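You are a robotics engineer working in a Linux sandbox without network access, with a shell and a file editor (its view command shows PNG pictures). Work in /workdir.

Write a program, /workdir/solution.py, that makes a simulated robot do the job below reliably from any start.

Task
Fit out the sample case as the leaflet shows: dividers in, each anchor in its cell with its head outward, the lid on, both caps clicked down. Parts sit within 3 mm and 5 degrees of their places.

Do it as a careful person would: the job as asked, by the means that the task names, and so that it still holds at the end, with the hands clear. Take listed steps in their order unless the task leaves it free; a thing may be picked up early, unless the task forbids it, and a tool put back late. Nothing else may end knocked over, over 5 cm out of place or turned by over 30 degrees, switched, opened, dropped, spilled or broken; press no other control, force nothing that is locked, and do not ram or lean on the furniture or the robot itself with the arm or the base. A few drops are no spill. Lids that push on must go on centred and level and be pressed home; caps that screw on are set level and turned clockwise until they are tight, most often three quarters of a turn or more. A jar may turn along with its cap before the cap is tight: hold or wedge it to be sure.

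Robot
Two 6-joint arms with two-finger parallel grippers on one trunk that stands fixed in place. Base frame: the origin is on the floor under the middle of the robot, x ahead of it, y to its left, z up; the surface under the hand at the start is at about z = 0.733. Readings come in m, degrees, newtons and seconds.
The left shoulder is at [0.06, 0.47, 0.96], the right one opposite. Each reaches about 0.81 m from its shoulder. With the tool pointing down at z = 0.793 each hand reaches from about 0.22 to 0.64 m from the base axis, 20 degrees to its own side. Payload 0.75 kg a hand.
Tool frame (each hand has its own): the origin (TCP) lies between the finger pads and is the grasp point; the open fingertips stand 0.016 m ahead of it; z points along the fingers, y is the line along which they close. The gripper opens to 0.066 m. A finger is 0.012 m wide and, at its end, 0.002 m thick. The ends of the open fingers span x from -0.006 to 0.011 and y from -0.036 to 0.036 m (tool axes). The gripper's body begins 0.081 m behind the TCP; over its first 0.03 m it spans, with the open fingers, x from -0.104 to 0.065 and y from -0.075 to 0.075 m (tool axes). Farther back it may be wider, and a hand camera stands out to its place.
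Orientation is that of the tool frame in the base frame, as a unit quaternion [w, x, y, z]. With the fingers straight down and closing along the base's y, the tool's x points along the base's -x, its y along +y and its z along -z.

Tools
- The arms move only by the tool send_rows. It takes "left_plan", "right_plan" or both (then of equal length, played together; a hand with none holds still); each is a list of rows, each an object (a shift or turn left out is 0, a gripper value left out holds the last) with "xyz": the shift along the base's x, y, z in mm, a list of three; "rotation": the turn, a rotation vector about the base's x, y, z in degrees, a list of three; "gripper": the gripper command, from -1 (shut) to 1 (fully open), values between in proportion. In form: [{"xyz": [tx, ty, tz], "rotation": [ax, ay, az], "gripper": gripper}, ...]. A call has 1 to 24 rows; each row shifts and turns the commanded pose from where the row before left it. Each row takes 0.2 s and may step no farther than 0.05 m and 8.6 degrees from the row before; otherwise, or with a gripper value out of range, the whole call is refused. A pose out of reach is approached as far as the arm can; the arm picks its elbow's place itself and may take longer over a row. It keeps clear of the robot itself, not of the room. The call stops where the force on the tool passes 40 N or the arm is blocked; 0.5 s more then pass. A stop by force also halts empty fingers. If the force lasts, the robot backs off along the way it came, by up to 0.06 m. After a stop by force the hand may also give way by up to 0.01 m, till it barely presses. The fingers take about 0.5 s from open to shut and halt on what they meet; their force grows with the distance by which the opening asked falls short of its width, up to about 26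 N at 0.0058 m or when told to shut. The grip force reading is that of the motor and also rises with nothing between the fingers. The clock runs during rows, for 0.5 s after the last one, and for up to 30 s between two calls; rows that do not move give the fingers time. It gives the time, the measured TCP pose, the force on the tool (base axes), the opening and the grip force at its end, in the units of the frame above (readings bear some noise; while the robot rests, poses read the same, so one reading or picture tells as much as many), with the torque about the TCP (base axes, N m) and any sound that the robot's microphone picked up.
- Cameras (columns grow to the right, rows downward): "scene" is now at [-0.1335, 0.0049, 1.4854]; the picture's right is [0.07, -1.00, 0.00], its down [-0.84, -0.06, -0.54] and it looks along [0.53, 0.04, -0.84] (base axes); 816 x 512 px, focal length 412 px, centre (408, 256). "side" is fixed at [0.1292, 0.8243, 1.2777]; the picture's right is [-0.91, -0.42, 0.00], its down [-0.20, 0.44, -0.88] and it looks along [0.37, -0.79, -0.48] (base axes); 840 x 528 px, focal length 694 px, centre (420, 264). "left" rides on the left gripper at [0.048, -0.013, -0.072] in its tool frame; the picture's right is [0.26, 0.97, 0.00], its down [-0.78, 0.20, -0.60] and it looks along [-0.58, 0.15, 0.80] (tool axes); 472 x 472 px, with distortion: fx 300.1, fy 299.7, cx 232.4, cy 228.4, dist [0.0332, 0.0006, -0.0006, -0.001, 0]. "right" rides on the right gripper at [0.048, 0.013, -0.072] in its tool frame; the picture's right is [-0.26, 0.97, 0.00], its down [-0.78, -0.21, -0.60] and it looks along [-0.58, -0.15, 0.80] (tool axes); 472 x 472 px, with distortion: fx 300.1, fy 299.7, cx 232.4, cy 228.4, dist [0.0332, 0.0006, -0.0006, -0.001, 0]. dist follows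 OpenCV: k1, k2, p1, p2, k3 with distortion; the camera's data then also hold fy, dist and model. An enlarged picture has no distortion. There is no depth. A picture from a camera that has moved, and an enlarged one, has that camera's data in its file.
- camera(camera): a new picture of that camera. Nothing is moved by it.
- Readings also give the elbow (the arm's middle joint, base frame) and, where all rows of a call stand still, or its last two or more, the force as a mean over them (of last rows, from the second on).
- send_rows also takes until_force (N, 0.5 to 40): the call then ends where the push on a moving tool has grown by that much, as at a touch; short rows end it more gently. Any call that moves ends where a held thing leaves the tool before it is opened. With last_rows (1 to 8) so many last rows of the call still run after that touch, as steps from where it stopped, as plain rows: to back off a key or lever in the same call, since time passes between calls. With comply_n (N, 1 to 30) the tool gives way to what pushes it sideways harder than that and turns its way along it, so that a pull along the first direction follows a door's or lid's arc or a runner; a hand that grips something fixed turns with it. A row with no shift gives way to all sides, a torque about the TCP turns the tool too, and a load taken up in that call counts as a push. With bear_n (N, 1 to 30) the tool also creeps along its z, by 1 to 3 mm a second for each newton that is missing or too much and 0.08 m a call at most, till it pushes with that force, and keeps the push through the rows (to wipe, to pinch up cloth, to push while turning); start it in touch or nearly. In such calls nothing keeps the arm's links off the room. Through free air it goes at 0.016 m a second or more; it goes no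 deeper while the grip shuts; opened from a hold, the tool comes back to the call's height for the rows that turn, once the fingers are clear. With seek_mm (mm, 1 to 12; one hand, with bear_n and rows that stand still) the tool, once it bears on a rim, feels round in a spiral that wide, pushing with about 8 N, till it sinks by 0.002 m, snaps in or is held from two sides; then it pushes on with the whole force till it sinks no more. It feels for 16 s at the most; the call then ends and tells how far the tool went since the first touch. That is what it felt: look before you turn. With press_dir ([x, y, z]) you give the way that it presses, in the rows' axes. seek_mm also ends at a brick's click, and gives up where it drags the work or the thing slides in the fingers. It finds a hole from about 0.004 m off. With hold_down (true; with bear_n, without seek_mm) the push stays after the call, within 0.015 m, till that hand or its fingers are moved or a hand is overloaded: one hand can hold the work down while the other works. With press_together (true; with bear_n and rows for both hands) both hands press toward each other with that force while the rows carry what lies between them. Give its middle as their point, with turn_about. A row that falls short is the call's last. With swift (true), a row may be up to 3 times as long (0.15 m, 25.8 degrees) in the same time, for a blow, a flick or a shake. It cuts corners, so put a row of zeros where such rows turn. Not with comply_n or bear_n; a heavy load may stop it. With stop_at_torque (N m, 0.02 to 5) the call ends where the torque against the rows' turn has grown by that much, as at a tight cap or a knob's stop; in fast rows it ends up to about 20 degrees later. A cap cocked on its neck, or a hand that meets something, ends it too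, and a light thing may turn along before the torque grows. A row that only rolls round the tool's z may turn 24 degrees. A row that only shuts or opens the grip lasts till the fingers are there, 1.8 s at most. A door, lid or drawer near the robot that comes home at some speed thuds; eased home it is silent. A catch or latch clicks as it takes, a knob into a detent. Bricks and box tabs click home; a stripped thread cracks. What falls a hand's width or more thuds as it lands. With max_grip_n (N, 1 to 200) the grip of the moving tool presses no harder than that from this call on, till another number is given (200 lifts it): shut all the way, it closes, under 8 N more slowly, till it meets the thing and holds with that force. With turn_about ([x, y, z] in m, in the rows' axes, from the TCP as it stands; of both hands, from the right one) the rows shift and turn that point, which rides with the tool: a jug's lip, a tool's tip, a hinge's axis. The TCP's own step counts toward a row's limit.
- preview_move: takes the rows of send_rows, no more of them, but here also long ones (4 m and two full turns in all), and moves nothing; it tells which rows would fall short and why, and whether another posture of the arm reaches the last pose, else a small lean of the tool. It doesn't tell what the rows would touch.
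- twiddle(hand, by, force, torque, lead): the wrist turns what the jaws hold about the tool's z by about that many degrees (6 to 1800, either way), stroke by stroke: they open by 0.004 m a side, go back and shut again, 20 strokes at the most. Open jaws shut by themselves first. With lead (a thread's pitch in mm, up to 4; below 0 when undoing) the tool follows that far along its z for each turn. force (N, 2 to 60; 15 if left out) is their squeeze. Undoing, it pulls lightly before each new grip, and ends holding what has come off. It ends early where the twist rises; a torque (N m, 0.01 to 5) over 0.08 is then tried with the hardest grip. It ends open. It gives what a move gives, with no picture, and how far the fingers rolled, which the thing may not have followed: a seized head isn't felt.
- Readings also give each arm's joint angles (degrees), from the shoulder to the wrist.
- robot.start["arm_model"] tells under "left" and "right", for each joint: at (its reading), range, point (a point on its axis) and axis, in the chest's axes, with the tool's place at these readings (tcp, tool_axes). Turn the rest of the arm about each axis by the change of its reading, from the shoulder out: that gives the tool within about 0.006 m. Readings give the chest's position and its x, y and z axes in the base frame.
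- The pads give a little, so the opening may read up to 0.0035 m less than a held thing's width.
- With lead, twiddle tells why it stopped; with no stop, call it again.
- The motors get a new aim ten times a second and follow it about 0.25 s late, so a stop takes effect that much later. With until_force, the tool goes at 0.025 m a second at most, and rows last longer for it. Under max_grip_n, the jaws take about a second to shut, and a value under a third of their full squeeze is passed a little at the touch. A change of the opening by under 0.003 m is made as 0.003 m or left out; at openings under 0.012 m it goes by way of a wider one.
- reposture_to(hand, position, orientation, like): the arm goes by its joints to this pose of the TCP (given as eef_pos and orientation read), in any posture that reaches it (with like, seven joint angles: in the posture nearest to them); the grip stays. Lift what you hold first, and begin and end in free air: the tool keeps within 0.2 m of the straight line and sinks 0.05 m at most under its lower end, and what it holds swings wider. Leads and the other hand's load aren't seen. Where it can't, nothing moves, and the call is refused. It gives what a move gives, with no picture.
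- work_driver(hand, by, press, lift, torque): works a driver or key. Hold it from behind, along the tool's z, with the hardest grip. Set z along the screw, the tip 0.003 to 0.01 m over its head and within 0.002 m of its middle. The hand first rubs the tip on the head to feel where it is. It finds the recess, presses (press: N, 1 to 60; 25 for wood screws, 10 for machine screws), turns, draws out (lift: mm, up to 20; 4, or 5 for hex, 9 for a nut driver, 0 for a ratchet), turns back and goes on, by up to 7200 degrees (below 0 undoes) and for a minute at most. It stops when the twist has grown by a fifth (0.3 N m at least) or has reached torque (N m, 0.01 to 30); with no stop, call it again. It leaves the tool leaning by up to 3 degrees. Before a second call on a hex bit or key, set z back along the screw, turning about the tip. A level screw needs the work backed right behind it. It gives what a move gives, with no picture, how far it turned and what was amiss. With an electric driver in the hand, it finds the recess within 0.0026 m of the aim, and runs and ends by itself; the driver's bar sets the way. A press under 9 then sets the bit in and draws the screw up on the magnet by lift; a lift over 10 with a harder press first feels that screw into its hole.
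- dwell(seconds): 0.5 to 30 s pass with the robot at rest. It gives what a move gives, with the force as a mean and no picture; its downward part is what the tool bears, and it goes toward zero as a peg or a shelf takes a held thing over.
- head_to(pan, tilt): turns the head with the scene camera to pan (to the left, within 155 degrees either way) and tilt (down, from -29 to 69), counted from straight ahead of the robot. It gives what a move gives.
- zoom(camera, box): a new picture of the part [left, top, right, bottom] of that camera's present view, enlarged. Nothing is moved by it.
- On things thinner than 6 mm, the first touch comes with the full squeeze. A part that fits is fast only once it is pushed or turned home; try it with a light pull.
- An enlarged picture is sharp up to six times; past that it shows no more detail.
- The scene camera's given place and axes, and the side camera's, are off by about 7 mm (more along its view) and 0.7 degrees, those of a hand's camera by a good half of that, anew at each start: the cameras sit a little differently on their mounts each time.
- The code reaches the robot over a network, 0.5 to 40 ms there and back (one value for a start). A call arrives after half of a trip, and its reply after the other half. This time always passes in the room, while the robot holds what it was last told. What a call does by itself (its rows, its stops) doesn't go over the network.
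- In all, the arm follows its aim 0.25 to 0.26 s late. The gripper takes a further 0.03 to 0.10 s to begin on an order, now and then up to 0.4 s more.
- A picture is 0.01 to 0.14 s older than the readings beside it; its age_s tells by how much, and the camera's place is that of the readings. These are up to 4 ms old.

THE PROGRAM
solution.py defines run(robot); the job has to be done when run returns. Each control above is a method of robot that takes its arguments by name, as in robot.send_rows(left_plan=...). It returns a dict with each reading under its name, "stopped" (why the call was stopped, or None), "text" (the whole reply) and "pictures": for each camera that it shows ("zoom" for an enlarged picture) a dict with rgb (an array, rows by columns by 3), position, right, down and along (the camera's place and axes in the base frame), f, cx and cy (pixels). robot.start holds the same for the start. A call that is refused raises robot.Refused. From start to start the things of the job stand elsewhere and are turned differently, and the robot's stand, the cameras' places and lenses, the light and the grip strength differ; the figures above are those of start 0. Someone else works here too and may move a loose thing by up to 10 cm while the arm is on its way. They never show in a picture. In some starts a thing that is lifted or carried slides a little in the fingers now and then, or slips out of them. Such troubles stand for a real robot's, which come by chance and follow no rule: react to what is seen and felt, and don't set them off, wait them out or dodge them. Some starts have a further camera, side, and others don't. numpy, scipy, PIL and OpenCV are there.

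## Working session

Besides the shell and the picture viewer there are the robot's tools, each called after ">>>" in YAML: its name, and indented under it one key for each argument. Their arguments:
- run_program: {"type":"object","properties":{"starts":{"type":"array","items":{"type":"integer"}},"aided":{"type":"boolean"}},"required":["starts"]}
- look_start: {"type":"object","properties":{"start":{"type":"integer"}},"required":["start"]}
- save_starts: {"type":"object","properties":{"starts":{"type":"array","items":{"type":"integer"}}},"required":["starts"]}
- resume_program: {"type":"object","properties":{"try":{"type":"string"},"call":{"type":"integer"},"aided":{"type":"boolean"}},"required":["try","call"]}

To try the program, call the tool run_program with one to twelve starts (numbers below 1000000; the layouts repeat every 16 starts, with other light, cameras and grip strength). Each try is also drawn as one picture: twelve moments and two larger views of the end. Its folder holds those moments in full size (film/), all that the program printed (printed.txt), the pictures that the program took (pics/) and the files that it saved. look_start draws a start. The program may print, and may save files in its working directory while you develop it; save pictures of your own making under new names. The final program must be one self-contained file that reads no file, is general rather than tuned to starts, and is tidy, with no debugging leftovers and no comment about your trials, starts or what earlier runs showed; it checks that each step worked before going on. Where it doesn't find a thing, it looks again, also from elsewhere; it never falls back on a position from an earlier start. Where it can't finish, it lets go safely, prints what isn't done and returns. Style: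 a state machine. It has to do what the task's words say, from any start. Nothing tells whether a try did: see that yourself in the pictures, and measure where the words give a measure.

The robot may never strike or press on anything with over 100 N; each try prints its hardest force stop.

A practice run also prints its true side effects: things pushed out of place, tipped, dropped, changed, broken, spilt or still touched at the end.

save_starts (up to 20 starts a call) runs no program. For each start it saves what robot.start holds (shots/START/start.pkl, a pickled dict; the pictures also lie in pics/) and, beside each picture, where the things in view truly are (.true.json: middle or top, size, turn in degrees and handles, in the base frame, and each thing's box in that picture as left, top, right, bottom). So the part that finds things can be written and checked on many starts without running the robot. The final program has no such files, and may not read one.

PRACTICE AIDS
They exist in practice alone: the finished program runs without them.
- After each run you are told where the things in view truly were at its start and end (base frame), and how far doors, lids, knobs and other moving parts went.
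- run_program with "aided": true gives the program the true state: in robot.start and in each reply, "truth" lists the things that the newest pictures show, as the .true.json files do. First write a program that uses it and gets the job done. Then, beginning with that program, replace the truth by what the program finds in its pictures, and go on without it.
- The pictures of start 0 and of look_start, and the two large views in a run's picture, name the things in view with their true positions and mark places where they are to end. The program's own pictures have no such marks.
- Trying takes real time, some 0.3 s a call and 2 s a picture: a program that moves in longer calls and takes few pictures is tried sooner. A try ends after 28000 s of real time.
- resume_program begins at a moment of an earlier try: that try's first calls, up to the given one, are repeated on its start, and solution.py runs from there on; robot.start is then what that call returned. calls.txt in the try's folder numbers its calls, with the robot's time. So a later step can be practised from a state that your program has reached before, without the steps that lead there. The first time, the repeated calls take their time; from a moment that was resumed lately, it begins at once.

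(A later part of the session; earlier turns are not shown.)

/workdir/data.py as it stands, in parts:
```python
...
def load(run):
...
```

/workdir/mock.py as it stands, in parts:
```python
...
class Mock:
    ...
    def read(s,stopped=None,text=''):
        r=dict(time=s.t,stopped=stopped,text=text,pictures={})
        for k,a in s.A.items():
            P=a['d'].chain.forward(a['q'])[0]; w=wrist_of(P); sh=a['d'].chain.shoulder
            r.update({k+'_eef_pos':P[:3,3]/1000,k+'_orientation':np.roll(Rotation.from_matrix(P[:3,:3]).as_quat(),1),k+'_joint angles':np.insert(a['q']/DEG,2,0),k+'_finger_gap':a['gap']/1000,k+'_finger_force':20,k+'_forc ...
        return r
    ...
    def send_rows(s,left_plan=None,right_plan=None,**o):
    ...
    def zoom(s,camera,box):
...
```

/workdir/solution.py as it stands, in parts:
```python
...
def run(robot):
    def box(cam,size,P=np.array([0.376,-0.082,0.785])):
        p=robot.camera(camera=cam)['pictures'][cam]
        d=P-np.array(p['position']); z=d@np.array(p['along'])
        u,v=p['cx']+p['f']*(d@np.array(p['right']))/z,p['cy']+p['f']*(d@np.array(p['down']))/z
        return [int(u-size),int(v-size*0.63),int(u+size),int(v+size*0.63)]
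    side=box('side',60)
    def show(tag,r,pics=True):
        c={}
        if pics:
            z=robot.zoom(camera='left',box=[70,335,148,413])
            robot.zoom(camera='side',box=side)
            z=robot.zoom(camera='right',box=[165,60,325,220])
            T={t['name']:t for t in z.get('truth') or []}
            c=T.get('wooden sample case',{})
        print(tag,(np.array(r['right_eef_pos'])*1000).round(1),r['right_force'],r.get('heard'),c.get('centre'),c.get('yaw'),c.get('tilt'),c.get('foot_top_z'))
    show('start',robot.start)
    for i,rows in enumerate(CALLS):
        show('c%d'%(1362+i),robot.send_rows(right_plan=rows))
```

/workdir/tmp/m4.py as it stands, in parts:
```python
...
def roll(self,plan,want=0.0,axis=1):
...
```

View /workdir/tmp/m.png

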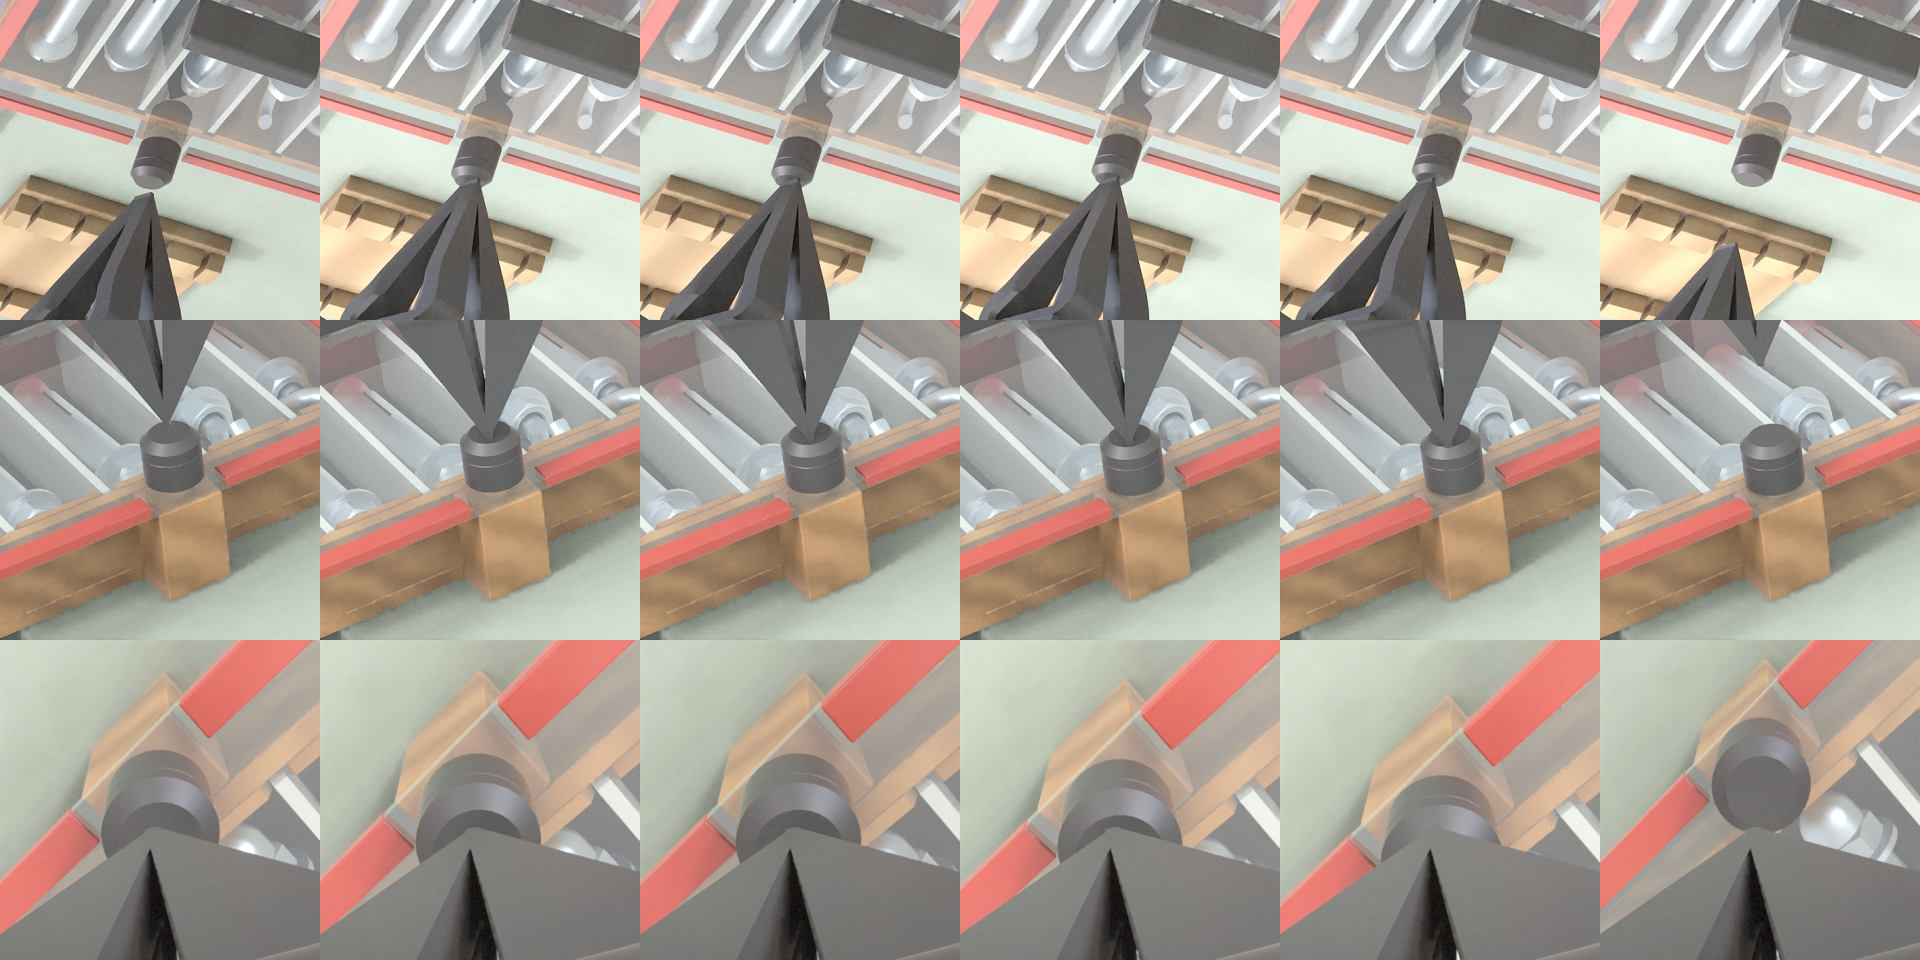

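```bash
cd /workdir && ./py - <<'EOF'
import pickle,re
log=pickle.load(open('/workdir/runs/025_start123/log.pkl','rb'))
s=open('/workdir/solution.py').read()
s=re.sub(r'CALLS=.*','CALLS=%r'%([log[i][1]['right_plan'] for i in range(1369,1373)],),s).replace('1362+i','1369+i')
s+='''    robot.zoom(camera='side',box=box('side',170,np.array([0.376,0.044,0.77])))
'''
open('/workdir/solution.py','w').write(s)
EOF
```

```text
(no output)
```

>>> resume_program:
  try: "025_start123"
  call: 1368
  aided: true

```text
start 123: the program ran to its end; ended at 2057 s after 22 calls; force stops 0; side effects: none; picture: runs/028_start123/film.png
truly, at the start (base frame, m): wooden sample case middle [0.547, -0.031, 0.764], turned -91.0 degrees; red cross divider middle [0.345, -0.312, 0.763], turned -93.0 degrees; white long divider middle [0.371, -0.313, 0.763], turned -93.0 degrees; white long divider middle [0.397, -0.314, 0.763], turned -93.0 degrees; white long divider middle [0.423, -0.315, 0.763], turned -93.0 degrees; white long divider middle [0.449, -0.317, 0.763], turned -93.0 degrees; gold countersunk anchor middle [0.617, 0.301, 0.749], turned 89.0 degrees; gold stud anchor middle [0.479, 0.179, 0.749], turned 88.0 degrees; gold dome anchor middle [0.716, 0.284, 0.749], turned -96.0 degrees; gold hook anchor middle [0.548, 0.181, 0.75], turned 79.0 degrees; gold eye anchor middle [0.395, 0.332, 0.75], turned 88.0 degrees; silver countersunk anchor middle [0.477, 0.316, 0.749], turned -97.0 degrees; silver stud anchor middle [0.66, 0.188, 0.749], turned 97.0 degrees; silver dome anchor middle [0.403, 0.133, 0.749], turned -104.0 degrees; silver hook anchor middle [0.599, 0.173, 0.75], turned -93.0 degrees; silver eye anchor middle [0.553, 0.312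, 0.75], turned 103.0 degrees
truly, at the end (base frame, m): wooden sample case middle [0.373, 0.044, 0.764], turned -89.0 degrees; red cross divider middle [0.373, 0.044, 0.76], turned -179.0 degrees; white long divider middle [0.318, 0.043, 0.76], turned -89.0 degrees; white long divider middle [0.354, 0.044, 0.76], turned -89.0 degrees; white long divider middle [0.391, 0.044, 0.76], turned -89.0 degrees; white long divider middle [0.427, 0.045, 0.76], turned -89.0 degrees; gold countersunk anchor middle [0.302, 0.1, 0.755], turned 165.0 degrees; gold stud anchor middle [0.332, 0.099, 0.755], turned 11.0 degrees; gold dome anchor middle [0.374, 0.1, 0.756], turned 7.0 degrees; gold hook anchor middle [0.408, 0.1, 0.756], turned 1.0 degrees; gold eye anchor middle [0.446, 0.1, 0.757], turned 160.0 degrees; silver countersunk anchor middle [0.304, -0.012, 0.755], turned -129.0 degrees; silver stud anchor middle [0.339, -0.012, 0.756], turned -5.0 degrees; silver dome anchor middle [0.377, -0.011, 0.756], turned -153.0 degrees; silver hook anchor middle [0.414, -0.011, 0.756], turned -179.0 degrees; silver eye anchor middle [0.448, -0.012, 0.757], turned -136.0 degrees
start [378.  -79.9 816.8] [-5.0, -6.7, -0.7] None [0.373, 0.044, 0.764] -89.0 0 [0.739, 0.789]
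c1369 [378.6 -80.2 815.5] [-3.8, -2.2, 27.8] snap [0.373, 0.044, 0.764] -89.0 0 [0.739, 0.789]
c1370 [377.  -80.8 816.1] [-5.0, -5.4, -2.0] pop [0.373, 0.044, 0.764] -89.0 0 [0.739, 0.789]
c1371 [376.9 -80.8 816.1] [-4.8, -4.4, -2.9] None [0.373, 0.044, 0.764] -89.0 0 [0.739, 0.789]
c1372 [379.2 -79.6 847.3] [0.2, 0.0, -5.0] None [0.373, 0.044, 0.764] -89.0 0 [0.739, 0.789]
```

```bash
cd /workdir; ./py - <<'EOF'
import cv2,glob,numpy as np
F=sorted(glob.glob('runs/028_start123/pics/*zoom.png'))
I=[cv2.imread(f) for f in F]
G=[cv2.imread(f) for f in sorted(glob.glob('runs/027_start123/pics/*zoom.png'))]
br=lambda x:np.uint8(np.clip((x/255.)**0.6*290,0,255))
row=[br(x[100:420,220:620]) for x in (G[10],G[34],I[1],I[4],I[13])]
row=np.hstack(row)
b=br(I[-1]); b=cv2.resize(b,None,fx=1.3,fy=1.3)
cv2.imwrite('tmp/m.png',np.vstack([row,cv2.copyMakeBorder(b,0,0,0,row.shape[1]-b.shape[1],cv2.BORDER_CONSTANT)]))
EOF
```

```text
(no output)
```

View /workdir/tmp/m.png

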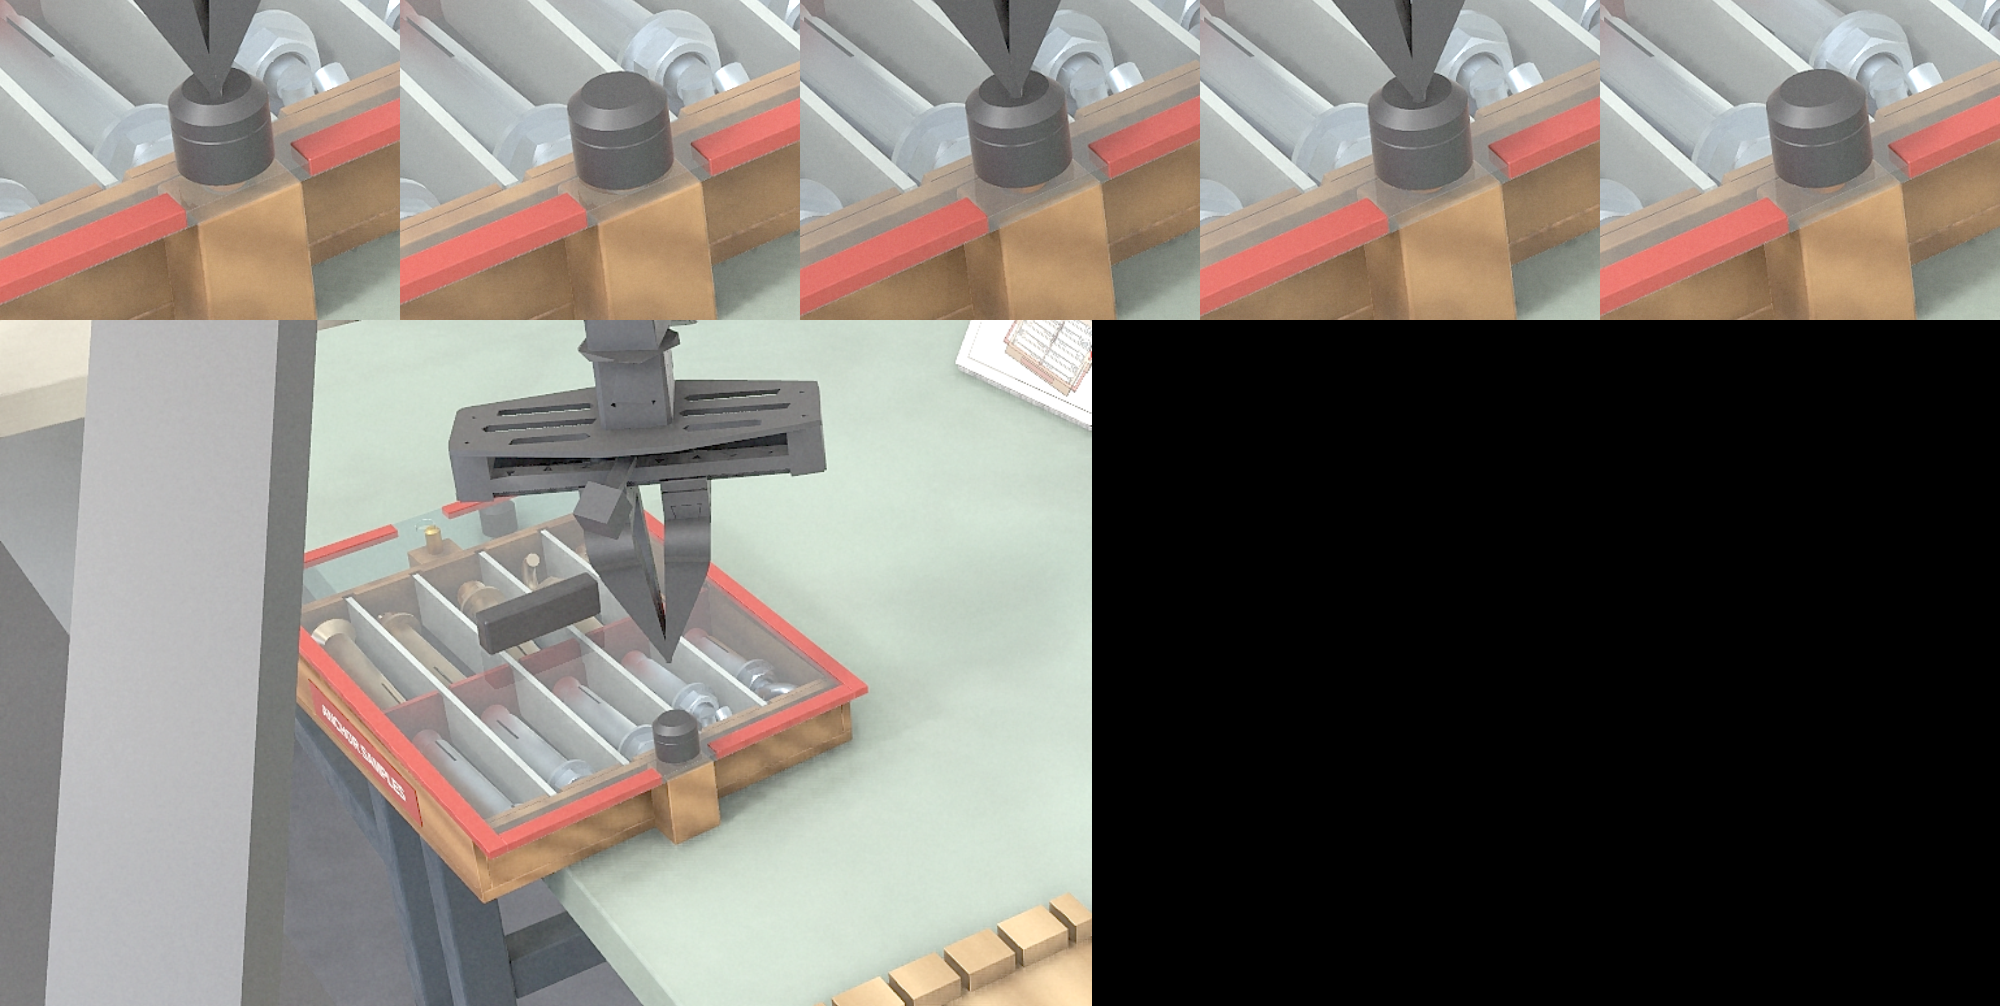

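```bash
cd /workdir && ./py - <<'EOF'
import pickle
log=pickle.load(open('/workdir/runs/025_start123/log.pkl','rb'))
src='''
import numpy as np
DOWN=%r
UP=%r
def neg(r): return {k:[-x for x in v] for k,v in r.items()}
def run(robot):
    def go(tag,rows):
        r=robot.send_rows(right_plan=rows)
        print(tag,(np.array(r['right_eef_pos'])*1000).round(1),r['right_force'],r.get('heard'),r['stopped'])
    def pic():
        robot.zoom(camera='side',box=[330,215,470,303])
    more=[DOWN[-2]]*2
    go('29',DOWN); go('34',more+[{}]*5); go('back',[neg(r) for r in more]); go('up',UP)
    go('29',DOWN)
    for d in ([8,0,0],[-8,0,0],[0,8,0],[0,-8,0]):
        go('w',[{'xyz':d},{}]); go('b',[{'xyz':[-x for x in d]}])
    go('up',UP)
    go('22',DOWN[:9])
    for a in (8,-8,-8,8):
        go('t',[{'rotation':[0,0,a]},{}])
    go('29',DOWN[9:]); go('up',UP)
    go('rise',[{'xyz':[0,0,30]}])
'''%(log[1369][1]['right_plan'],log[1370][1]['right_plan'])
open('/workdir/solution.py','w').write(src)
EOF
```

```text
(no output)
```

>>> resume_program:
  try: "025_start123"
  call: 1368
  aided: true

```text
start 123: the program ran to its end; ended at 2079 s after 22 calls; force stops 0; side effects: none; picture: runs/029_start123/film.png
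truly, at the start (base frame, m): wooden sample case middle [0.547, -0.031, 0.764], turned -91.0 degrees; red cross divider middle [0.345, -0.312, 0.763], turned -93.0 degrees; white long divider middle [0.371, -0.313, 0.763], turned -93.0 degrees; white long divider middle [0.397, -0.314, 0.763], turned -93.0 degrees; white long divider middle [0.423, -0.315, 0.763], turned -93.0 degrees; white long divider middle [0.449, -0.317, 0.763], turned -93.0 degrees; gold countersunk anchor middle [0.617, 0.301, 0.749], turned 89.0 degrees; gold stud anchor middle [0.479, 0.179, 0.749], turned 88.0 degrees; gold dome anchor middle [0.716, 0.284, 0.749], turned -96.0 degrees; gold hook anchor middle [0.548, 0.181, 0.75], turned 79.0 degrees; gold eye anchor middle [0.395, 0.332, 0.75], turned 88.0 degrees; silver countersunk anchor middle [0.477, 0.316, 0.749], turned -97.0 degrees; silver stud anchor middle [0.66, 0.188, 0.749], turned 97.0 degrees; silver dome anchor middle [0.403, 0.133, 0.749], turned -104.0 degrees; silver hook anchor middle [0.599, 0.173, 0.75], turned -93.0 degrees; silver eye anchor middle [0.553, 0.312, 0.75], turned 103.0 degrees
truly, at the end (base frame, m): wooden sample case middle [0.373, 0.044, 0.764], turned -89.0 degrees; red cross divider middle [0.373, 0.044, 0.76], turned -179.0 degrees; white long divider middle [0.318, 0.043, 0.76], turned -89.0 degrees; white long divider middle [0.354, 0.043, 0.76], turned -89.0 degrees; white long divider middle [0.391, 0.044, 0.76], turned -89.0 degrees; white long divider middle [0.427, 0.045, 0.76], turned -89.0 degrees; gold countersunk anchor middle [0.302, 0.1, 0.755], turned 165.0 degrees; gold stud anchor middle [0.332, 0.099, 0.755], turned 10.0 degrees; gold dome anchor middle [0.374, 0.1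, 0.756], turned 6.0 degrees; gold hook anchor middle [0.408, 0.1, 0.756], turned 1.0 degrees; gold eye anchor middle [0.446, 0.1, 0.757], turned 160.0 degrees; silver countersunk anchor middle [0.304, -0.012, 0.755], turned -129.0 degrees; silver stud anchor middle [0.339, -0.012, 0.756], turned -5.0 degrees; silver dome anchor middle [0.377, -0.011, 0.756], turned -153.0 degrees; silver hook anchor middle [0.414, -0.011, 0.756], turned -179.0 degrees; silver eye anchor middle [0.448, -0.012, 0.757], turned -136.0 degrees
29 [378.3 -80.  815.4] [-2.1, -2.2, 26.4] snap None
34 [378.5 -80.1 815.2] [0.5, 1.1, 33.4] None None
back [378.4 -80.1 815.3] [-2.6, -2.9, 28.6] None None
up [378.  -80.7 816.1] [-5.4, -5.2, -1.8] pop None
29 [377.3 -81.3 815.7] [6.1, 7.5, 29.9] snap None
w [377.5 -81.2 815.7] [-10.8, -8.4, 28.6] None None
b [377.5 -81.1 815.7] [6.1, 8.4, 30.1] None None
w [376.8 -81.4 815.7] [11.2, 12.3, 26.3] None None
b [376.8 -81.3 815.7] [-6.1, -7.2, 27.6] None None
w [377.2 -80.9 815.7] [-10.0, -14.4, 31.8] None None
b [377.2 -80.9 815.3] [5.1, 7.3, 31.4] None None
w [376.8 -81.5 815.4] [8.7, 14.8, 26.2] None None
b [376.8 -81.3 815.4] [-5.7, -5.8, 26.0] None None
up [376.7 -81.  816.5] [-0.7, -0.7, -2.5] pop None
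22 [376.1 -82.3 815.8] [-2.7, -2.3, 19.1] None None
t [376.  -82.3 815.5] [1.7, 3.1, 20.5] snap None
t [376.  -82.2 815.5] [2.7, 4.5, 20.7] None None
t [376.  -82.2 815.6] [3.5, 3.6, 21.2] None None
t [376.1 -82.3 815.6] [1.6, 2.8, 19.5] None None
29 [376.1 -82.2 815.5] [5.2, 6.1, 29.5] None None
up [375.5 -82.3 817.1] [-4.9, -5.4, -2.6] pop None
rise [376.1 -81.6 839.3] [-1.4, -1.0, -4.7] None None
```

```bash
cd /workdir && ./py - <<'EOF'
import cv2,glob,numpy as np
I=[cv2.imread(f) for f in sorted(glob.glob('runs/028_start123/pics/*zoom.png'))]
G=[cv2.imread(f) for f in sorted(glob.glob('runs/027_start123/pics/*zoom.png'))]
br=lambda x:np.uint8(np.clip((x/255.)**0.7*300,0,255))
row=np.hstack([cv2.resize(br(x[140:400,270:590]),None,fx=2,fy=2,interpolation=cv2.INTER_CUBIC) for x in (G[1],G[34],I[13])])
row2=np.hstack([cv2.resize(br(x[30:290,90:410]),None,fx=2,fy=2,interpolation=cv2.INTER_CUBIC) for x in (G[2],G[35],I[14])])
cv2.imwrite('tmp/m.png',np.vstack([row,row2]))
EOF
```

```text
(no output)
```

View /workdir/tmp/m.png

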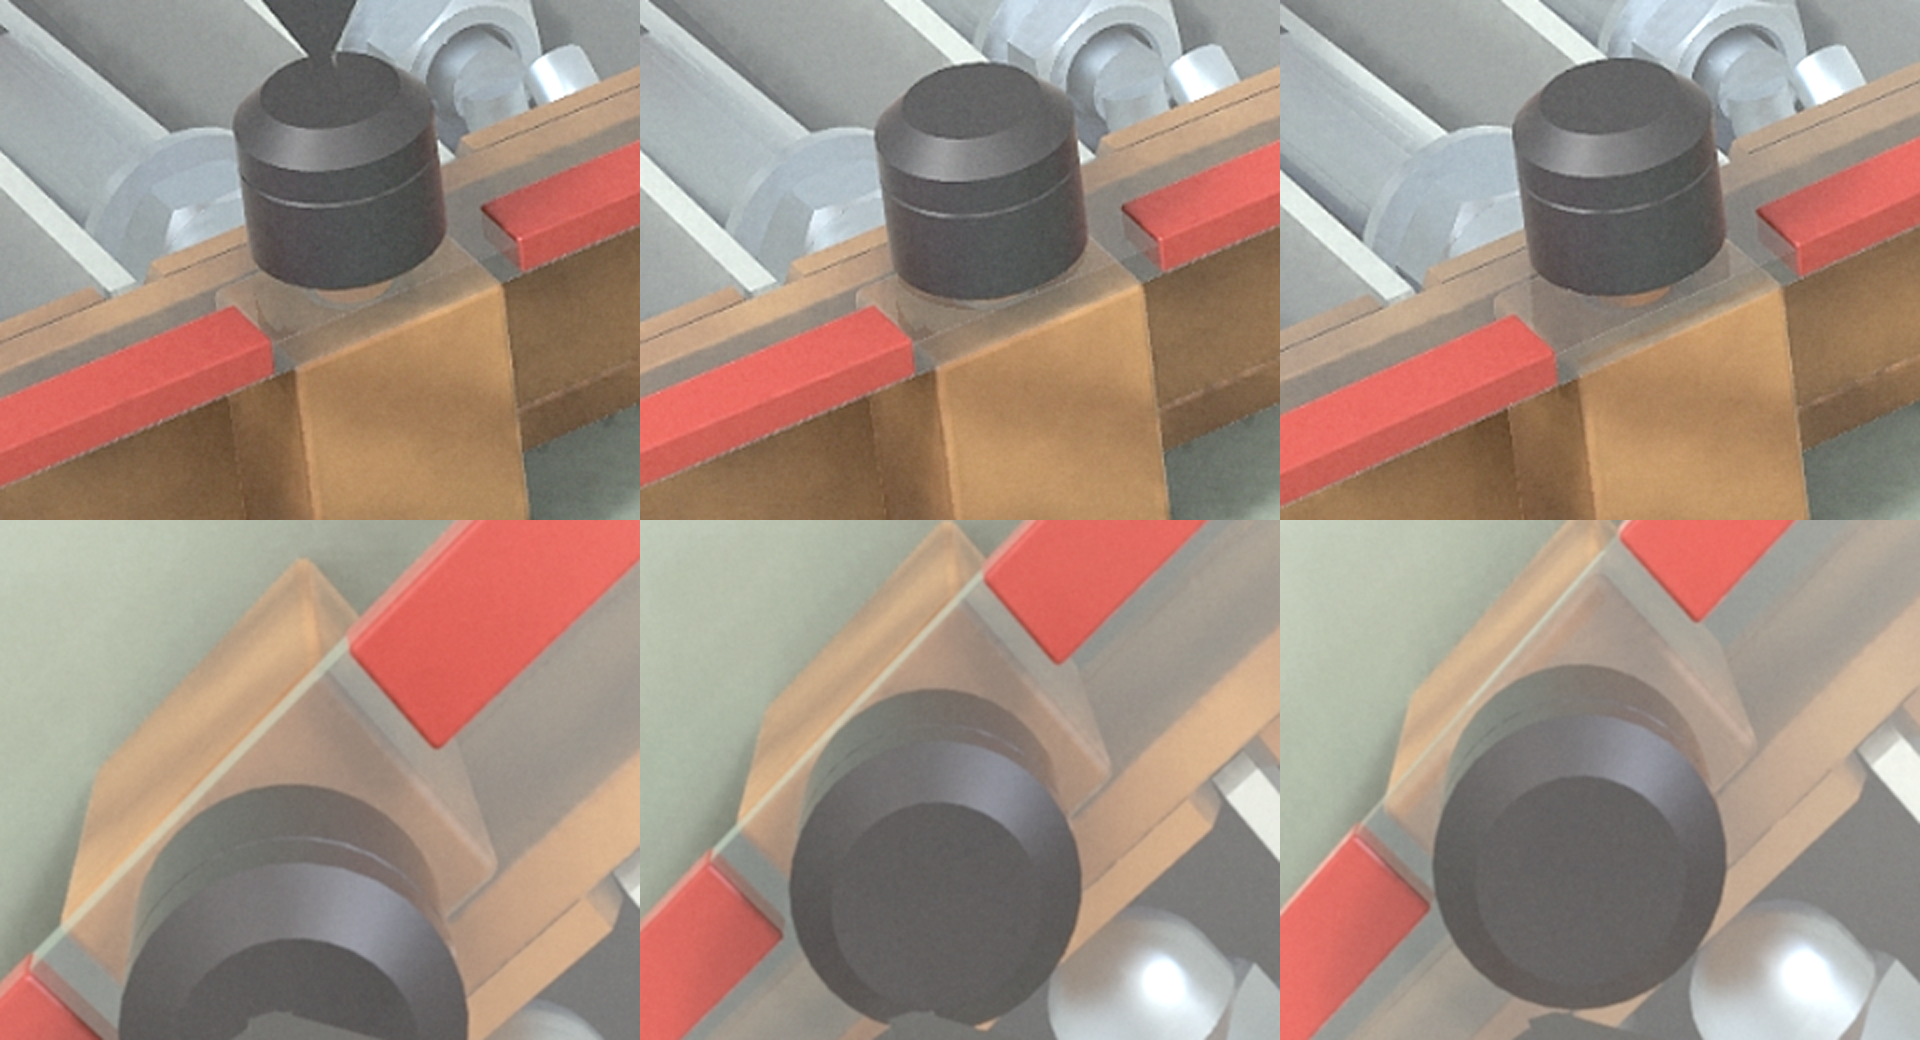

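```bash
cd /workdir && ./py - <<'EOF'
s=open('/workdir/solution.py').read()
s=s[:s.index('    more=[')]+'''    def to(p,g=None):
        global last
        for k in range(3):
            d=np.array(p)-np.array(last['right_eef_pos'])*1000
            last=robot.send_rows(right_plan=[{'xyz':(d/2).tolist()}]*2+[{}])
        print('at',(np.array(last['right_eef_pos'])*1000).round(1),last['right_force'],last.get('heard'),last['right_finger_gap'])
    global last
    last=robot.start
    to([378.5,-79.3,824]); go('open',[{'gripper':0.1},{}])
    to([378.5,-79.3,806]); go('shut',[{'gripper':-1},{}]); pic()
    to([378.5,-79.3,812]); pic()
    to([378.5,-79.3,806]); go('open',[{'gripper':0.1},{}])
    to([378.5,-79.3,824]); go('shut',[{'gripper':-1},{}]); to([378.5,-79.3,820]); pic()
    go('touch',[{'xyz':[0,0,-4]},{}])
    go('14',DOWN[:6]);go('22',DOWN[6:9]);go('29',DOWN[9:]); go('up',UP)
    go('rise',[{'xyz':[0,0,30]}]); pic()
'''
open('/workdir/solution.py','w').write(s)
EOF
```

```text
(no output)
```

>>> resume_program:
  try: "025_start123"
  call: 1368
  aided: true

```text
start 123: the program ran to its end; ended at 2083 s after 32 calls; force stops 0; side effects: none; picture: runs/030_start123/film.png
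truly, at the start (base frame, m): wooden sample case middle [0.547, -0.031, 0.764], turned -91.0 degrees; red cross divider middle [0.345, -0.312, 0.763], turned -93.0 degrees; white long divider middle [0.371, -0.313, 0.763], turned -93.0 degrees; white long divider middle [0.397, -0.314, 0.763], turned -93.0 degrees; white long divider middle [0.423, -0.315, 0.763], turned -93.0 degrees; white long divider middle [0.449, -0.317, 0.763], turned -93.0 degrees; gold countersunk anchor middle [0.617, 0.301, 0.749], turned 89.0 degrees; gold stud anchor middle [0.479, 0.179, 0.749], turned 88.0 degrees; gold dome anchor middle [0.716, 0.284, 0.749], turned -96.0 degrees; gold hook anchor middle [0.548, 0.181, 0.75], turned 79.0 degrees; gold eye anchor middle [0.395, 0.332, 0.75], turned 88.0 degrees; silver countersunk anchor middle [0.477, 0.316, 0.749], turned -97.0 degrees; silver stud anchor middle [0.66, 0.188, 0.749], turned 97.0 degrees; silver dome anchor middle [0.403, 0.133, 0.749], turned -104.0 degrees; silver hook anchor middle [0.599, 0.173, 0.75], turned -93.0 degrees; silver eye anchor middle [0.553, 0.312, 0.75], turned 103.0 degrees
truly, at the end (base frame, m): wooden sample case middle [0.373, 0.044, 0.764], turned -89.0 degrees; red cross divider middle [0.373, 0.044, 0.76], turned -179.0 degrees; white long divider middle [0.318, 0.042, 0.76], turned -89.0 degrees; white long divider middle [0.354, 0.043, 0.76], turned -89.0 degrees; white long divider middle [0.391, 0.044, 0.76], turned -89.0 degrees; white long divider middle [0.427, 0.045, 0.76], turned -89.0 degrees; gold countersunk anchor middle [0.302, 0.099, 0.755], turned 165.0 degrees; gold stud anchor middle [0.332, 0.099, 0.755], turned 10.0 degrees; gold dome anchor middle [0.374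, 0.1, 0.756], turned 6.0 degrees; gold hook anchor middle [0.408, 0.1, 0.756], turned 1.0 degrees; gold eye anchor middle [0.446, 0.1, 0.757], turned 159.0 degrees; silver countersunk anchor middle [0.304, -0.012, 0.755], turned -123.0 degrees; silver stud anchor middle [0.339, -0.012, 0.756], turned -5.0 degrees; silver dome anchor middle [0.377, -0.011, 0.756], turned -152.0 degrees; silver hook anchor middle [0.414, -0.011, 0.756], turned -179.0 degrees; silver eye anchor middle [0.447, -0.012, 0.757], turned -134.0 degrees
at [378.3 -79.5 822.7] [-2.4, -1.5, -4.5] None 0.0
open [378.9 -79.7 822.9] [-0.6, -0.9, -4.4] None None
at [378.6 -79.8 805.9] [-0.2, -0.3, 2.8] None 0.036
shut [377.7 -79.9 804.5] [-1.0, -1.1, 3.5] None None
at [377.4 -80.  810.4] [0.0, 0.0, -6.2] None 0.0189
at [377.9 -79.4 806.7] [-8.5, -10.2, 2.3] None 0.0189
open [377.7 -80.1 806.7] [-3.1, -4.6, 0.1] None None
at [378.9 -79.  823.6] [-0.4, 0.6, -5.2] None 0.0358
shut [378.8 -79.1 823.6] [-1.1, -1.5, -5.1] None None
at [378.8 -79.8 818.4] [9.4, 10.8, -3.0] None 0.0
touch [379.6 -79.  818.4] [7.6, 9.0, -1.3] None None
14 [377.8 -81.  816. ] [1.2, 3.1, 9.5] None None
22 [377.8 -80.9 815.8] [6.0, 8.8, 17.7] None None
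29 [378.  -81.2 815.5] [3.7, 2.6, 25.1] snap None
up [375.7 -83.  816.3] [-0.5, 0.0, -1.5] pop None
rise [374.9 -84.6 841.4] [-0.7, -0.9, -4.3] None None
```

```bash
cd /workdir && cat > tmp/t41.py <<'EOF'
import cv2,glob,json,numpy as np
np.set_printoptions(precision=2,suppress=True)
FI=sorted(glob.glob('runs/028_start123/pics/*zoom.png')); FG=sorted(glob.glob('runs/027_start123/pics/*zoom.png'))
def cam(f): return json.load(open(f[:-3]+'json'))
def proj(c,P):
    d=P-np.array(c['position'])*1000; z=d@np.array(c['along'])
    return np.array([c['cx']+c['f']*(d@np.array(c['right']))/z,c['cy']+c['f']*(d@np.array(c['down']))/z])
def disp(a,b,p,r):
    A=cv2.GaussianBlur(cv2.imread(a).astype(np.float32),(0,0),0.8);B=cv2.GaussianBlur(cv2.imread(b).astype(np.float32),(0,0),0.8)
    A=cv2.resize(A,None,fx=4,fy=4,interpolation=cv2.INTER_CUBIC);B=cv2.resize(B,None,fx=4,fy=4,interpolation=cv2.INTER_CUBIC)
    x,y=p[0]*4,p[1]*4;r*=4
    R=cv2.matchTemplate(B[y-r-48:y+r+48,x-r-48:x+r+48],A[y-r:y+r,x-r:x+r],cv2.TM_CCOEFF_NORMED)
    _,m,_,l=cv2.minMaxLoc(R); return (np.array(l)-48)/4,m
P=np.array([376,-85,778.])
print(cam(FI[12])['position'],cam(FG[0])['position'],cam(FI[13])['position'])
for name,pl,ps,rl,rs in (('red near',(188,225),(396,308),9,22),('red far',(270,236),(524,255),9,20),('cap top',(222,262),(437,200),20,45)):
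  for tag,(a,b) in (('clicked->bad',((FG[33],FG[34]),(FI[12],FI[13]))),):
    J=[];D=[]
    for k,(p,r) in enumerate(((pl,rl),(ps,rs))):
        c=cam(a[k]); d,m=disp(a[k],b[k],p,r); D+=list(d)
        J.append(np.array([proj(c,P+e)-proj(c,P) for e in np.eye(3)]).T)
    x,res,_,_=np.linalg.lstsq(np.vstack(J),D,rcond=None); print(name,tag,np.array(D),x,res)
print('rack (static)',disp(FG[33],FI[12],(60,290),25))
EOF
./py tmp/t41.py; grep -E "SEATED lid|INSPECT" runs/025_start123/printed.txt | tail -4 | cut -c1-330
```

```text
[0.2521, 0.565, 1.1088] [0.2521, 0.5648, 1.1089] [0.0345, -0.8124, 1.3273]
red near clicked->bad [-7.5   8.75  1.    5.  ] [-1.32 -3.43  1.42] [5.3]
red far clicked->bad [-2.5  0.5 -2.   2. ] [-0.7  -0.51  0.12] [0.06]
cap top clicked->bad [-3.75  4.   -4.   -1.5 ] [-0.96 -0.52  1.18] [1.61]
rack (static) (array([0., 0.]), 0.997742235660553)
1237 1849 INSPECT x [-0.  -0.1 -0.5 -0.1 -0.1  1.3  0.8  0.3  0.5  0. ] y [-1.  -2.8 -0.2  0.8 -1.7 -0.   3.5  1.4 -0.9  0.4] not seated ['lid', 'first cap', 'second cap']
1280 1913 SEATED lid [-0.1 -0.2 -0.  -0.1  0.5  0. ] true None roll 0
1287 1928 INSPECT x [ 0.1  0.2 -0.4  0.  -0.1  1.2  0.8  0.2  0.4 -0.1] y [-1.2 -3.  -0.3  0.7 -1.8 -0.3  3.3  1.3 -1.   0.2] not seated ['first cap', 'second cap'] [-0.  -0.1 -0.  -0.   0.6  0. ]
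1479 2192 INSPECT x [ 0.9  0.4 -0.9 -0.5 -2.1  1.5  0.3 -0.4 -0.4 -1.7] y [ 3.1  0.5  3.1 -3.4  3.1  1.7  4.1  3.2  0.8  2.3] not seated [] [ 0.7 -0.7 -0.   0.7  0.8  0. ] [-0.2  0.2  0.  -0.2  0.2  0. ] [0.9 0.3 0.  0.9 0.3 0. ]
```

```bash
cd /workdir && ./py - <<'EOF'
s=open('/workdir/solution.py').read()
s=s[:s.index("    to([378.5,-79.3,824]); go('open'")]+'''    to([378.5,-79.3,826]); pic(); to([418,-99,826]); to([418,-99,793])
    for k in range(10): go('push',[{'xyz':[0,1.2,0]}])
    to([418,-99,793]); to([418,-99,826]); to([378.5,-79.3,826]); pic(); to([378.5,-79.3,819])
    go('touch',[{'xyz':[0,0,-5]},{}])
    go('14',DOWN[:6]);go('22',DOWN[6:9]);go('29',DOWN[9:]); go('up',UP)
    go('rise',[{'xyz':[0,0,30]}]); pic()
'''
s=s.replace("        print('at'","        0 and print('at'")
open('/workdir/solution.py','w').write(s)
EOF
```

```text
(no output)
```

>>> resume_program:
  try: "025_start123"
  call: 1368
  aided: true

```text
start 123: the program ran to its end; ended at 2088 s after 40 calls; force stops 0; side effects: none; picture: runs/031_start123/film.png
truly, at the start (base frame, m): wooden sample case middle [0.547, -0.031, 0.764], turned -91.0 degrees; red cross divider middle [0.345, -0.312, 0.763], turned -93.0 degrees; white long divider middle [0.371, -0.313, 0.763], turned -93.0 degrees; white long divider middle [0.397, -0.314, 0.763], turned -93.0 degrees; white long divider middle [0.423, -0.315, 0.763], turned -93.0 degrees; white long divider middle [0.449, -0.317, 0.763], turned -93.0 degrees; gold countersunk anchor middle [0.617, 0.301, 0.749], turned 89.0 degrees; gold stud anchor middle [0.479, 0.179, 0.749], turned 88.0 degrees; gold dome anchor middle [0.716, 0.284, 0.749], turned -96.0 degrees; gold hook anchor middle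 [0.548, 0.181, 0.75], turned 79.0 degrees; gold eye anchor middle [0.395, 0.332, 0.75], turned 88.0 degrees; silver countersunk anchor middle [0.477, 0.316, 0.749], turned -97.0 degrees; silver stud anchor middle [0.66, 0.188, 0.749], turned 97.0 degrees; silver dome anchor middle [0.403, 0.133, 0.749], turned -104.0 degrees; silver hook anchor middle [0.599, 0.173, 0.75], turned -93.0 degrees; silver eye anchor middle [0.553, 0.312, 0.75], turned 103.0 degrees
truly, at the end (base frame, m): wooden sample case middle [0.373, 0.044, 0.764], turned -89.0 degrees; red cross divider middle [0.373, 0.044, 0.76], turned -178.0 degrees; white long divider middle [0.318, 0.043, 0.76], turned -89.0 degrees; white long divider middle [0.354, 0.044, 0.76], turned -89.0 degrees; white long divider middle [0.391, 0.044, 0.76], turned -89.0 degrees; white long divider middle [0.427, 0.045, 0.76], turned -89.0 degrees; gold countersunk anchor middle [0.302, 0.1, 0.755], turned 165.0 degrees; gold stud anchor middle [0.332, 0.099, 0.755], turned 10.0 degrees; gold dome anchor middle [0.374, 0.1, 0.756], turned 7.0 degrees; gold hook anchor middle [0.408, 0.1, 0.756], turned 1.0 degrees; gold eye anchor middle [0.446, 0.1, 0.757], turned 160.0 degrees; silver countersunk anchor middle [0.304, -0.012, 0.755], turned -129.0 degrees; silver stud anchor middle [0.339, -0.012, 0.756], turned -5.0 degrees; silver dome anchor middle [0.377, -0.011, 0.756], turned -153.0 degrees; silver hook anchor middle [0.414, -0.011, 0.756], turned -179.0 degrees; silver eye anchor middle [0.448, -0.012, 0.757], turned -136.0 degrees
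push [ 416.8 -100.5  790.7] [-2.0, -3.0, 3.4] None None
push [ 415.9 -101.5  787.7] [-8.7, -9.7, 1.8] None None
push [415.3 -99.7 787.5] [-9.2, -10.9, 2.1] None None
push [416.  -98.8 788.3] [-9.4, -10.6, 1.7] None None
push [415.6 -97.9 788.7] [-8.8, -11.0, 1.6] None None
push [415.8 -97.7 788.5] [-10.3, -12.1, 3.5] None None
push [415.9 -97.6 788.5] [-10.3, -13.0, 4.1] None None
push [416.5 -96.7 788.3] [-10.8, -12.4, 3.5] None None
push [417.2 -96.2 788.4] [-9.5, -12.2, 3.5] None None
push [417.3 -96.  788.4] [-11.0, -13.4, 3.7] None None
touch [378.4 -79.2 816.8] [1.6, 1.7, 2.7] None None
14 [378.4 -79.4 815.4] [1.6, 1.5, 19.6] snap None
22 [378.5 -79.4 815.4] [-2.1, -1.3, 26.3] None None
29 [378.4 -79.5 815.3] [-6.5, -9.6, 33.2] None None
up [378.2 -79.5 815.5] [1.8, 1.3, 3.9] None None
rise [372.5 -85.9 828.6] [-0.8, -1.6, -5.0] pop None
```

```bash
cd /workdir && ./py - <<'EOF'
s=open('tmp/t41.py').read()
s=s[:s.index('print(cam(')]+'''
def D3(a,b,pl,ps,rl,rs):
    J=[];D=[]
    for k,(p,r) in enumerate(((pl,rl),(ps,rs))):
        c=cam(a[k]); d,m=disp(a[k],b[k],p,r); D+=list(d)
        J.append(np.array([proj(c,P+e)-proj(c,P) for e in np.eye(3)]).T)
    return np.linalg.lstsq(np.vstack(J),D,rcond=None)[0]
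for tag,F,ks in (('good',FG,range(1,12)),('bad',FI,range(5))):
    for k in ks:
        a,b=FG[:2],F[3*k:3*k+2]
        cap,lid=D3(a,b,(226,240),(437,255),17,33),D3(a,b,(270,236),(524,255),9,20)
        print(tag,k,'cap',cap,'lid',lid,'ear px',disp(a[1],b[1],(420,326),16)[0],disp(a[1],b[1],(520,286),12)[0],disp(a[1],b[1],(437,460),20)[0])
'''
exec(s)
s=open('/workdir/solution.py').read()
s=s.replace("for k in range(10): go('push',[{'xyz':[0,1.2,0]}])","for k in range(9): go('push',[{'xyz':[0,1.2,0]}]*2)")
open('/workdir/solution.py','w').write(s)
EOF
```

```text
good 1 cap [ 0.15  0.16 -0.08] lid [ 0.07  0.08 -0.05] ear px [0. 0.] [0. 0.] [0. 0.]
good 2 cap [ 0.23 -0.27 -0.31] lid [ 0.1   0.12 -0.07] ear px [0. 0.] [0.   0.25] [0. 0.]
good 3 cap [ 0.1  -0.34 -0.03] lid [ 0.03 -0.03 -0.  ] ear px [0. 0.] [0. 0.] [0. 0.]
good 4 cap [ 0.04 -0.35 -0.  ] lid [0. 0. 0.] ear px [0. 0.] [0. 0.] [0. 0.]
good 5 cap [-0.03  0.08 -1.3 ] lid [ 0.04  0.08 -0.06] ear px [0.25 0.  ] [0.   0.25] [0.25 0.25]
good 6 cap [-0.16 -0.12 -1.17] lid [-0.03 -0.04  0.02] ear px [0. 0.] [0. 0.] [0.25 0.25]
good 7 cap [-0.19 -0.17 -1.15] lid [-0.03 -0.04  0.02] ear px [0. 0.] [0.   0.25] [0.25 0.25]
good 8 cap [-0.03  0.08 -1.3 ] lid [ 0.13  0.13 -0.11] ear px [0.25 0.  ] [0.25 0.25] [0.25 0.25]
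good 9 cap [-0.19 -0.17 -1.15] lid [-0.   -0.07  0.02] ear px [0.25 0.  ] [0.25 0.  ] [0.25 0.  ]
good 10 cap [-0.19 -0.17 -1.15] lid [-0.   -0.07  0.02] ear px [0.25 0.  ] [0.25 0.  ] [ 0.25 -0.25]
good 11 cap [-0.13 -0.16 -1.17] lid [-0.   -0.07  0.02] ear px [0.25 0.  ] [0.25 0.  ] [ 0.25 -0.25]
bad 0 cap [-0.75 -0.82 -0.03] lid [-0.72 -0.69  0.13] ear px [2.   3.75] [0.   2.25] [1.5  1.75]
bad 1 cap [-0.29 -1.09 -0.54] lid [-0.58 -0.43 -0.16] ear px [2. 4.] [-0.25  2.25] [1.5 2. ]
bad 2 cap [-0.63 -0.91 -0.03] lid [-0.69 -0.65  0.1 ] ear px [2. 4.] [0. 2.] [1.5 2. ]
bad 3 cap [-0.63 -0.91 -0.03] lid [-0.69 -0.65  0.1 ] ear px [2. 4.] [0.   2.25] [1.5 2. ]
bad 4 cap [-0.66 -0.95 -0.  ] lid [-0.7  -0.54  0.1 ] ear px [2.   3.75] [0. 2.] [1.5 2. ]
```

>>> resume_program:
  try: "025_start123"
  call: 1368
  aided: true

```text
start 123: the program ran to its end; ended at 2089 s after 39 calls; force stops 0; side effects: none; picture: runs/032_start123/film.png
truly, at the start (base frame, m): wooden sample case middle [0.547, -0.031, 0.764], turned -91.0 degrees; red cross divider middle [0.345, -0.312, 0.763], turned -93.0 degrees; white long divider middle [0.371, -0.313, 0.763], turned -93.0 degrees; white long divider middle [0.397, -0.314, 0.763], turned -93.0 degrees; white long divider middle [0.423, -0.315, 0.763], turned -93.0 degrees; white long divider middle [0.449, -0.317, 0.763], turned -93.0 degrees; gold countersunk anchor middle [0.617, 0.301, 0.749], turned 89.0 degrees; gold stud anchor middle [0.479, 0.179, 0.749], turned 88.0 degrees; gold dome anchor middle [0.716, 0.284, 0.749], turned -96.0 degrees; gold hook anchor middle [0.548, 0.181, 0.75], turned 79.0 degrees; gold eye anchor middle [0.395, 0.332, 0.75], turned 88.0 degrees; silver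 countersunk anchor middle [0.477, 0.316, 0.749], turned -97.0 degrees; silver stud anchor middle [0.66, 0.188, 0.749], turned 97.0 degrees; silver dome anchor middle [0.403, 0.133, 0.749], turned -104.0 degrees; silver hook anchor middle [0.599, 0.173, 0.75], turned -93.0 degrees; silver eye anchor middle [0.553, 0.312, 0.75], turned 103.0 degrees
truly, at the end (base frame, m): wooden sample case middle [0.373, 0.044, 0.764], turned -89.0 degrees; red cross divider middle [0.373, 0.044, 0.76], turned -178.0 degrees; white long divider middle [0.318, 0.043, 0.76], turned -89.0 degrees; white long divider middle [0.354, 0.044, 0.76], turned -89.0 degrees; white long divider middle [0.391, 0.044, 0.76], turned -89.0 degrees; white long divider middle [0.427, 0.045, 0.76], turned -89.0 degrees; gold countersunk anchor middle [0.302, 0.1, 0.755], turned 165.0 degrees; gold stud anchor middle [0.332, 0.099, 0.755], turned 10.0 degrees; gold dome anchor middle [0.374, 0.1, 0.756], turned 7.0 degrees; gold hook anchor middle [0.408, 0.1, 0.756], turned 1.0 degrees; gold eye anchor middle [0.446, 0.1, 0.757], turned 160.0 degrees; silver countersunk anchor middle [0.304, -0.012, 0.755], turned -129.0 degrees; silver stud anchor middle [0.339, -0.012, 0.756], turned -5.0 degrees; silver dome anchor middle [0.377, -0.011, 0.756], turned -153.0 degrees; silver hook anchor middle [0.414, -0.011, 0.756], turned -179.0 degrees; silver eye anchor middle [0.448, -0.012, 0.757], turned -136.0 degrees
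push [ 415.5 -101.5  787.3] [-9.4, -10.3, 2.0] None None
push [416.3 -99.4 788.1] [-9.9, -10.4, 2.2] None None
push [417.2 -98.2 787.7] [-9.8, -11.0, 2.4] None None
push [417.3 -98.2 787.4] [-9.7, -13.2, 3.6] None None
push [418.4 -96.4 787.9] [-9.0, -12.3, 3.2] None None
push [418.8 -96.1 787.6] [-12.4, -15.3, 5.2] None None
push [420.  -94.6 787.8] [-10.5, -15.6, 5.0] None None
push [420.6 -92.7 788.1] [-9.4, -15.3, 6.3] None None
push [421.2 -90.6 788.1] [-10.8, -14.4, 4.5] None None
touch [379.6 -78.4 819.2] [1.3, 2.4, 4.3] None None
14 [379.3 -79.7 815.9] [2.0, 3.7, 18.0] None None
22 [379.5 -79.8 815.2] [2.8, 5.6, 23.5] snap None
29 [379.6 -79.8 815. ] [5.9, 7.1, 34.5] None None
up [378.2 -81.  816.3] [-2.1, -1.7, 2.4] pop None
rise [374.2 -85.7 832. ] [-0.5, -0.9, -5.1] None None
```

```bash
cd /workdir && ./py - <<'EOF'
s=open('/workdir/solution.py').read()
s=s[:s.index("    to([378.5,-79.3,826]); pic(); to([418")]+'''    def q(rows):
        global last
        last=robot.send_rows(right_plan=rows)
    for turn,lift in ((22,0),(45,0),(-67,17)):
        q([{}]); to([378.5,-79.3,826]); q([{'gripper':0.1},{}])
        n=int(abs(turn)/8)+1
        def rot(a): 
            global last
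            last=robot.send_rows(right_plan=[{'rotation':[0,0,a/n]}]*n+[{}],turn_about=about())
        def about():
            from scipy.spatial.transform import Rotation as R
            return (R.from_quat(np.roll(last['right_orientation'],-1)).as_matrix()@[0.0054,0,0.016]).tolist()
        to([378.5,-79.3,807]); q([{'gripper':-1},{}])
        if lift: to([378.5,-79.3,807+lift]); pic(); to([378.5,-79.3,817]); to([378.5,-79.3,807]); pic()
        rot(turn); q([{'gripper':0.1},{}]); rot(-turn)
        to([378.5,-79.3,826]); q([{'gripper':-1},{}]); to([378.5,-79.3,819]); pic()
        q([{'xyz':[0,0,-4]},{}])
        go('14',DOWN[:6]);go('22',DOWN[6:9]);go('29',DOWN[9:]); go('up',UP)
        go('rise',[{'xyz':[0,0,12]}]); pic()
'''
open('/workdir/solution.py','w').write(s)
EOF
```

```text
(no output)
```

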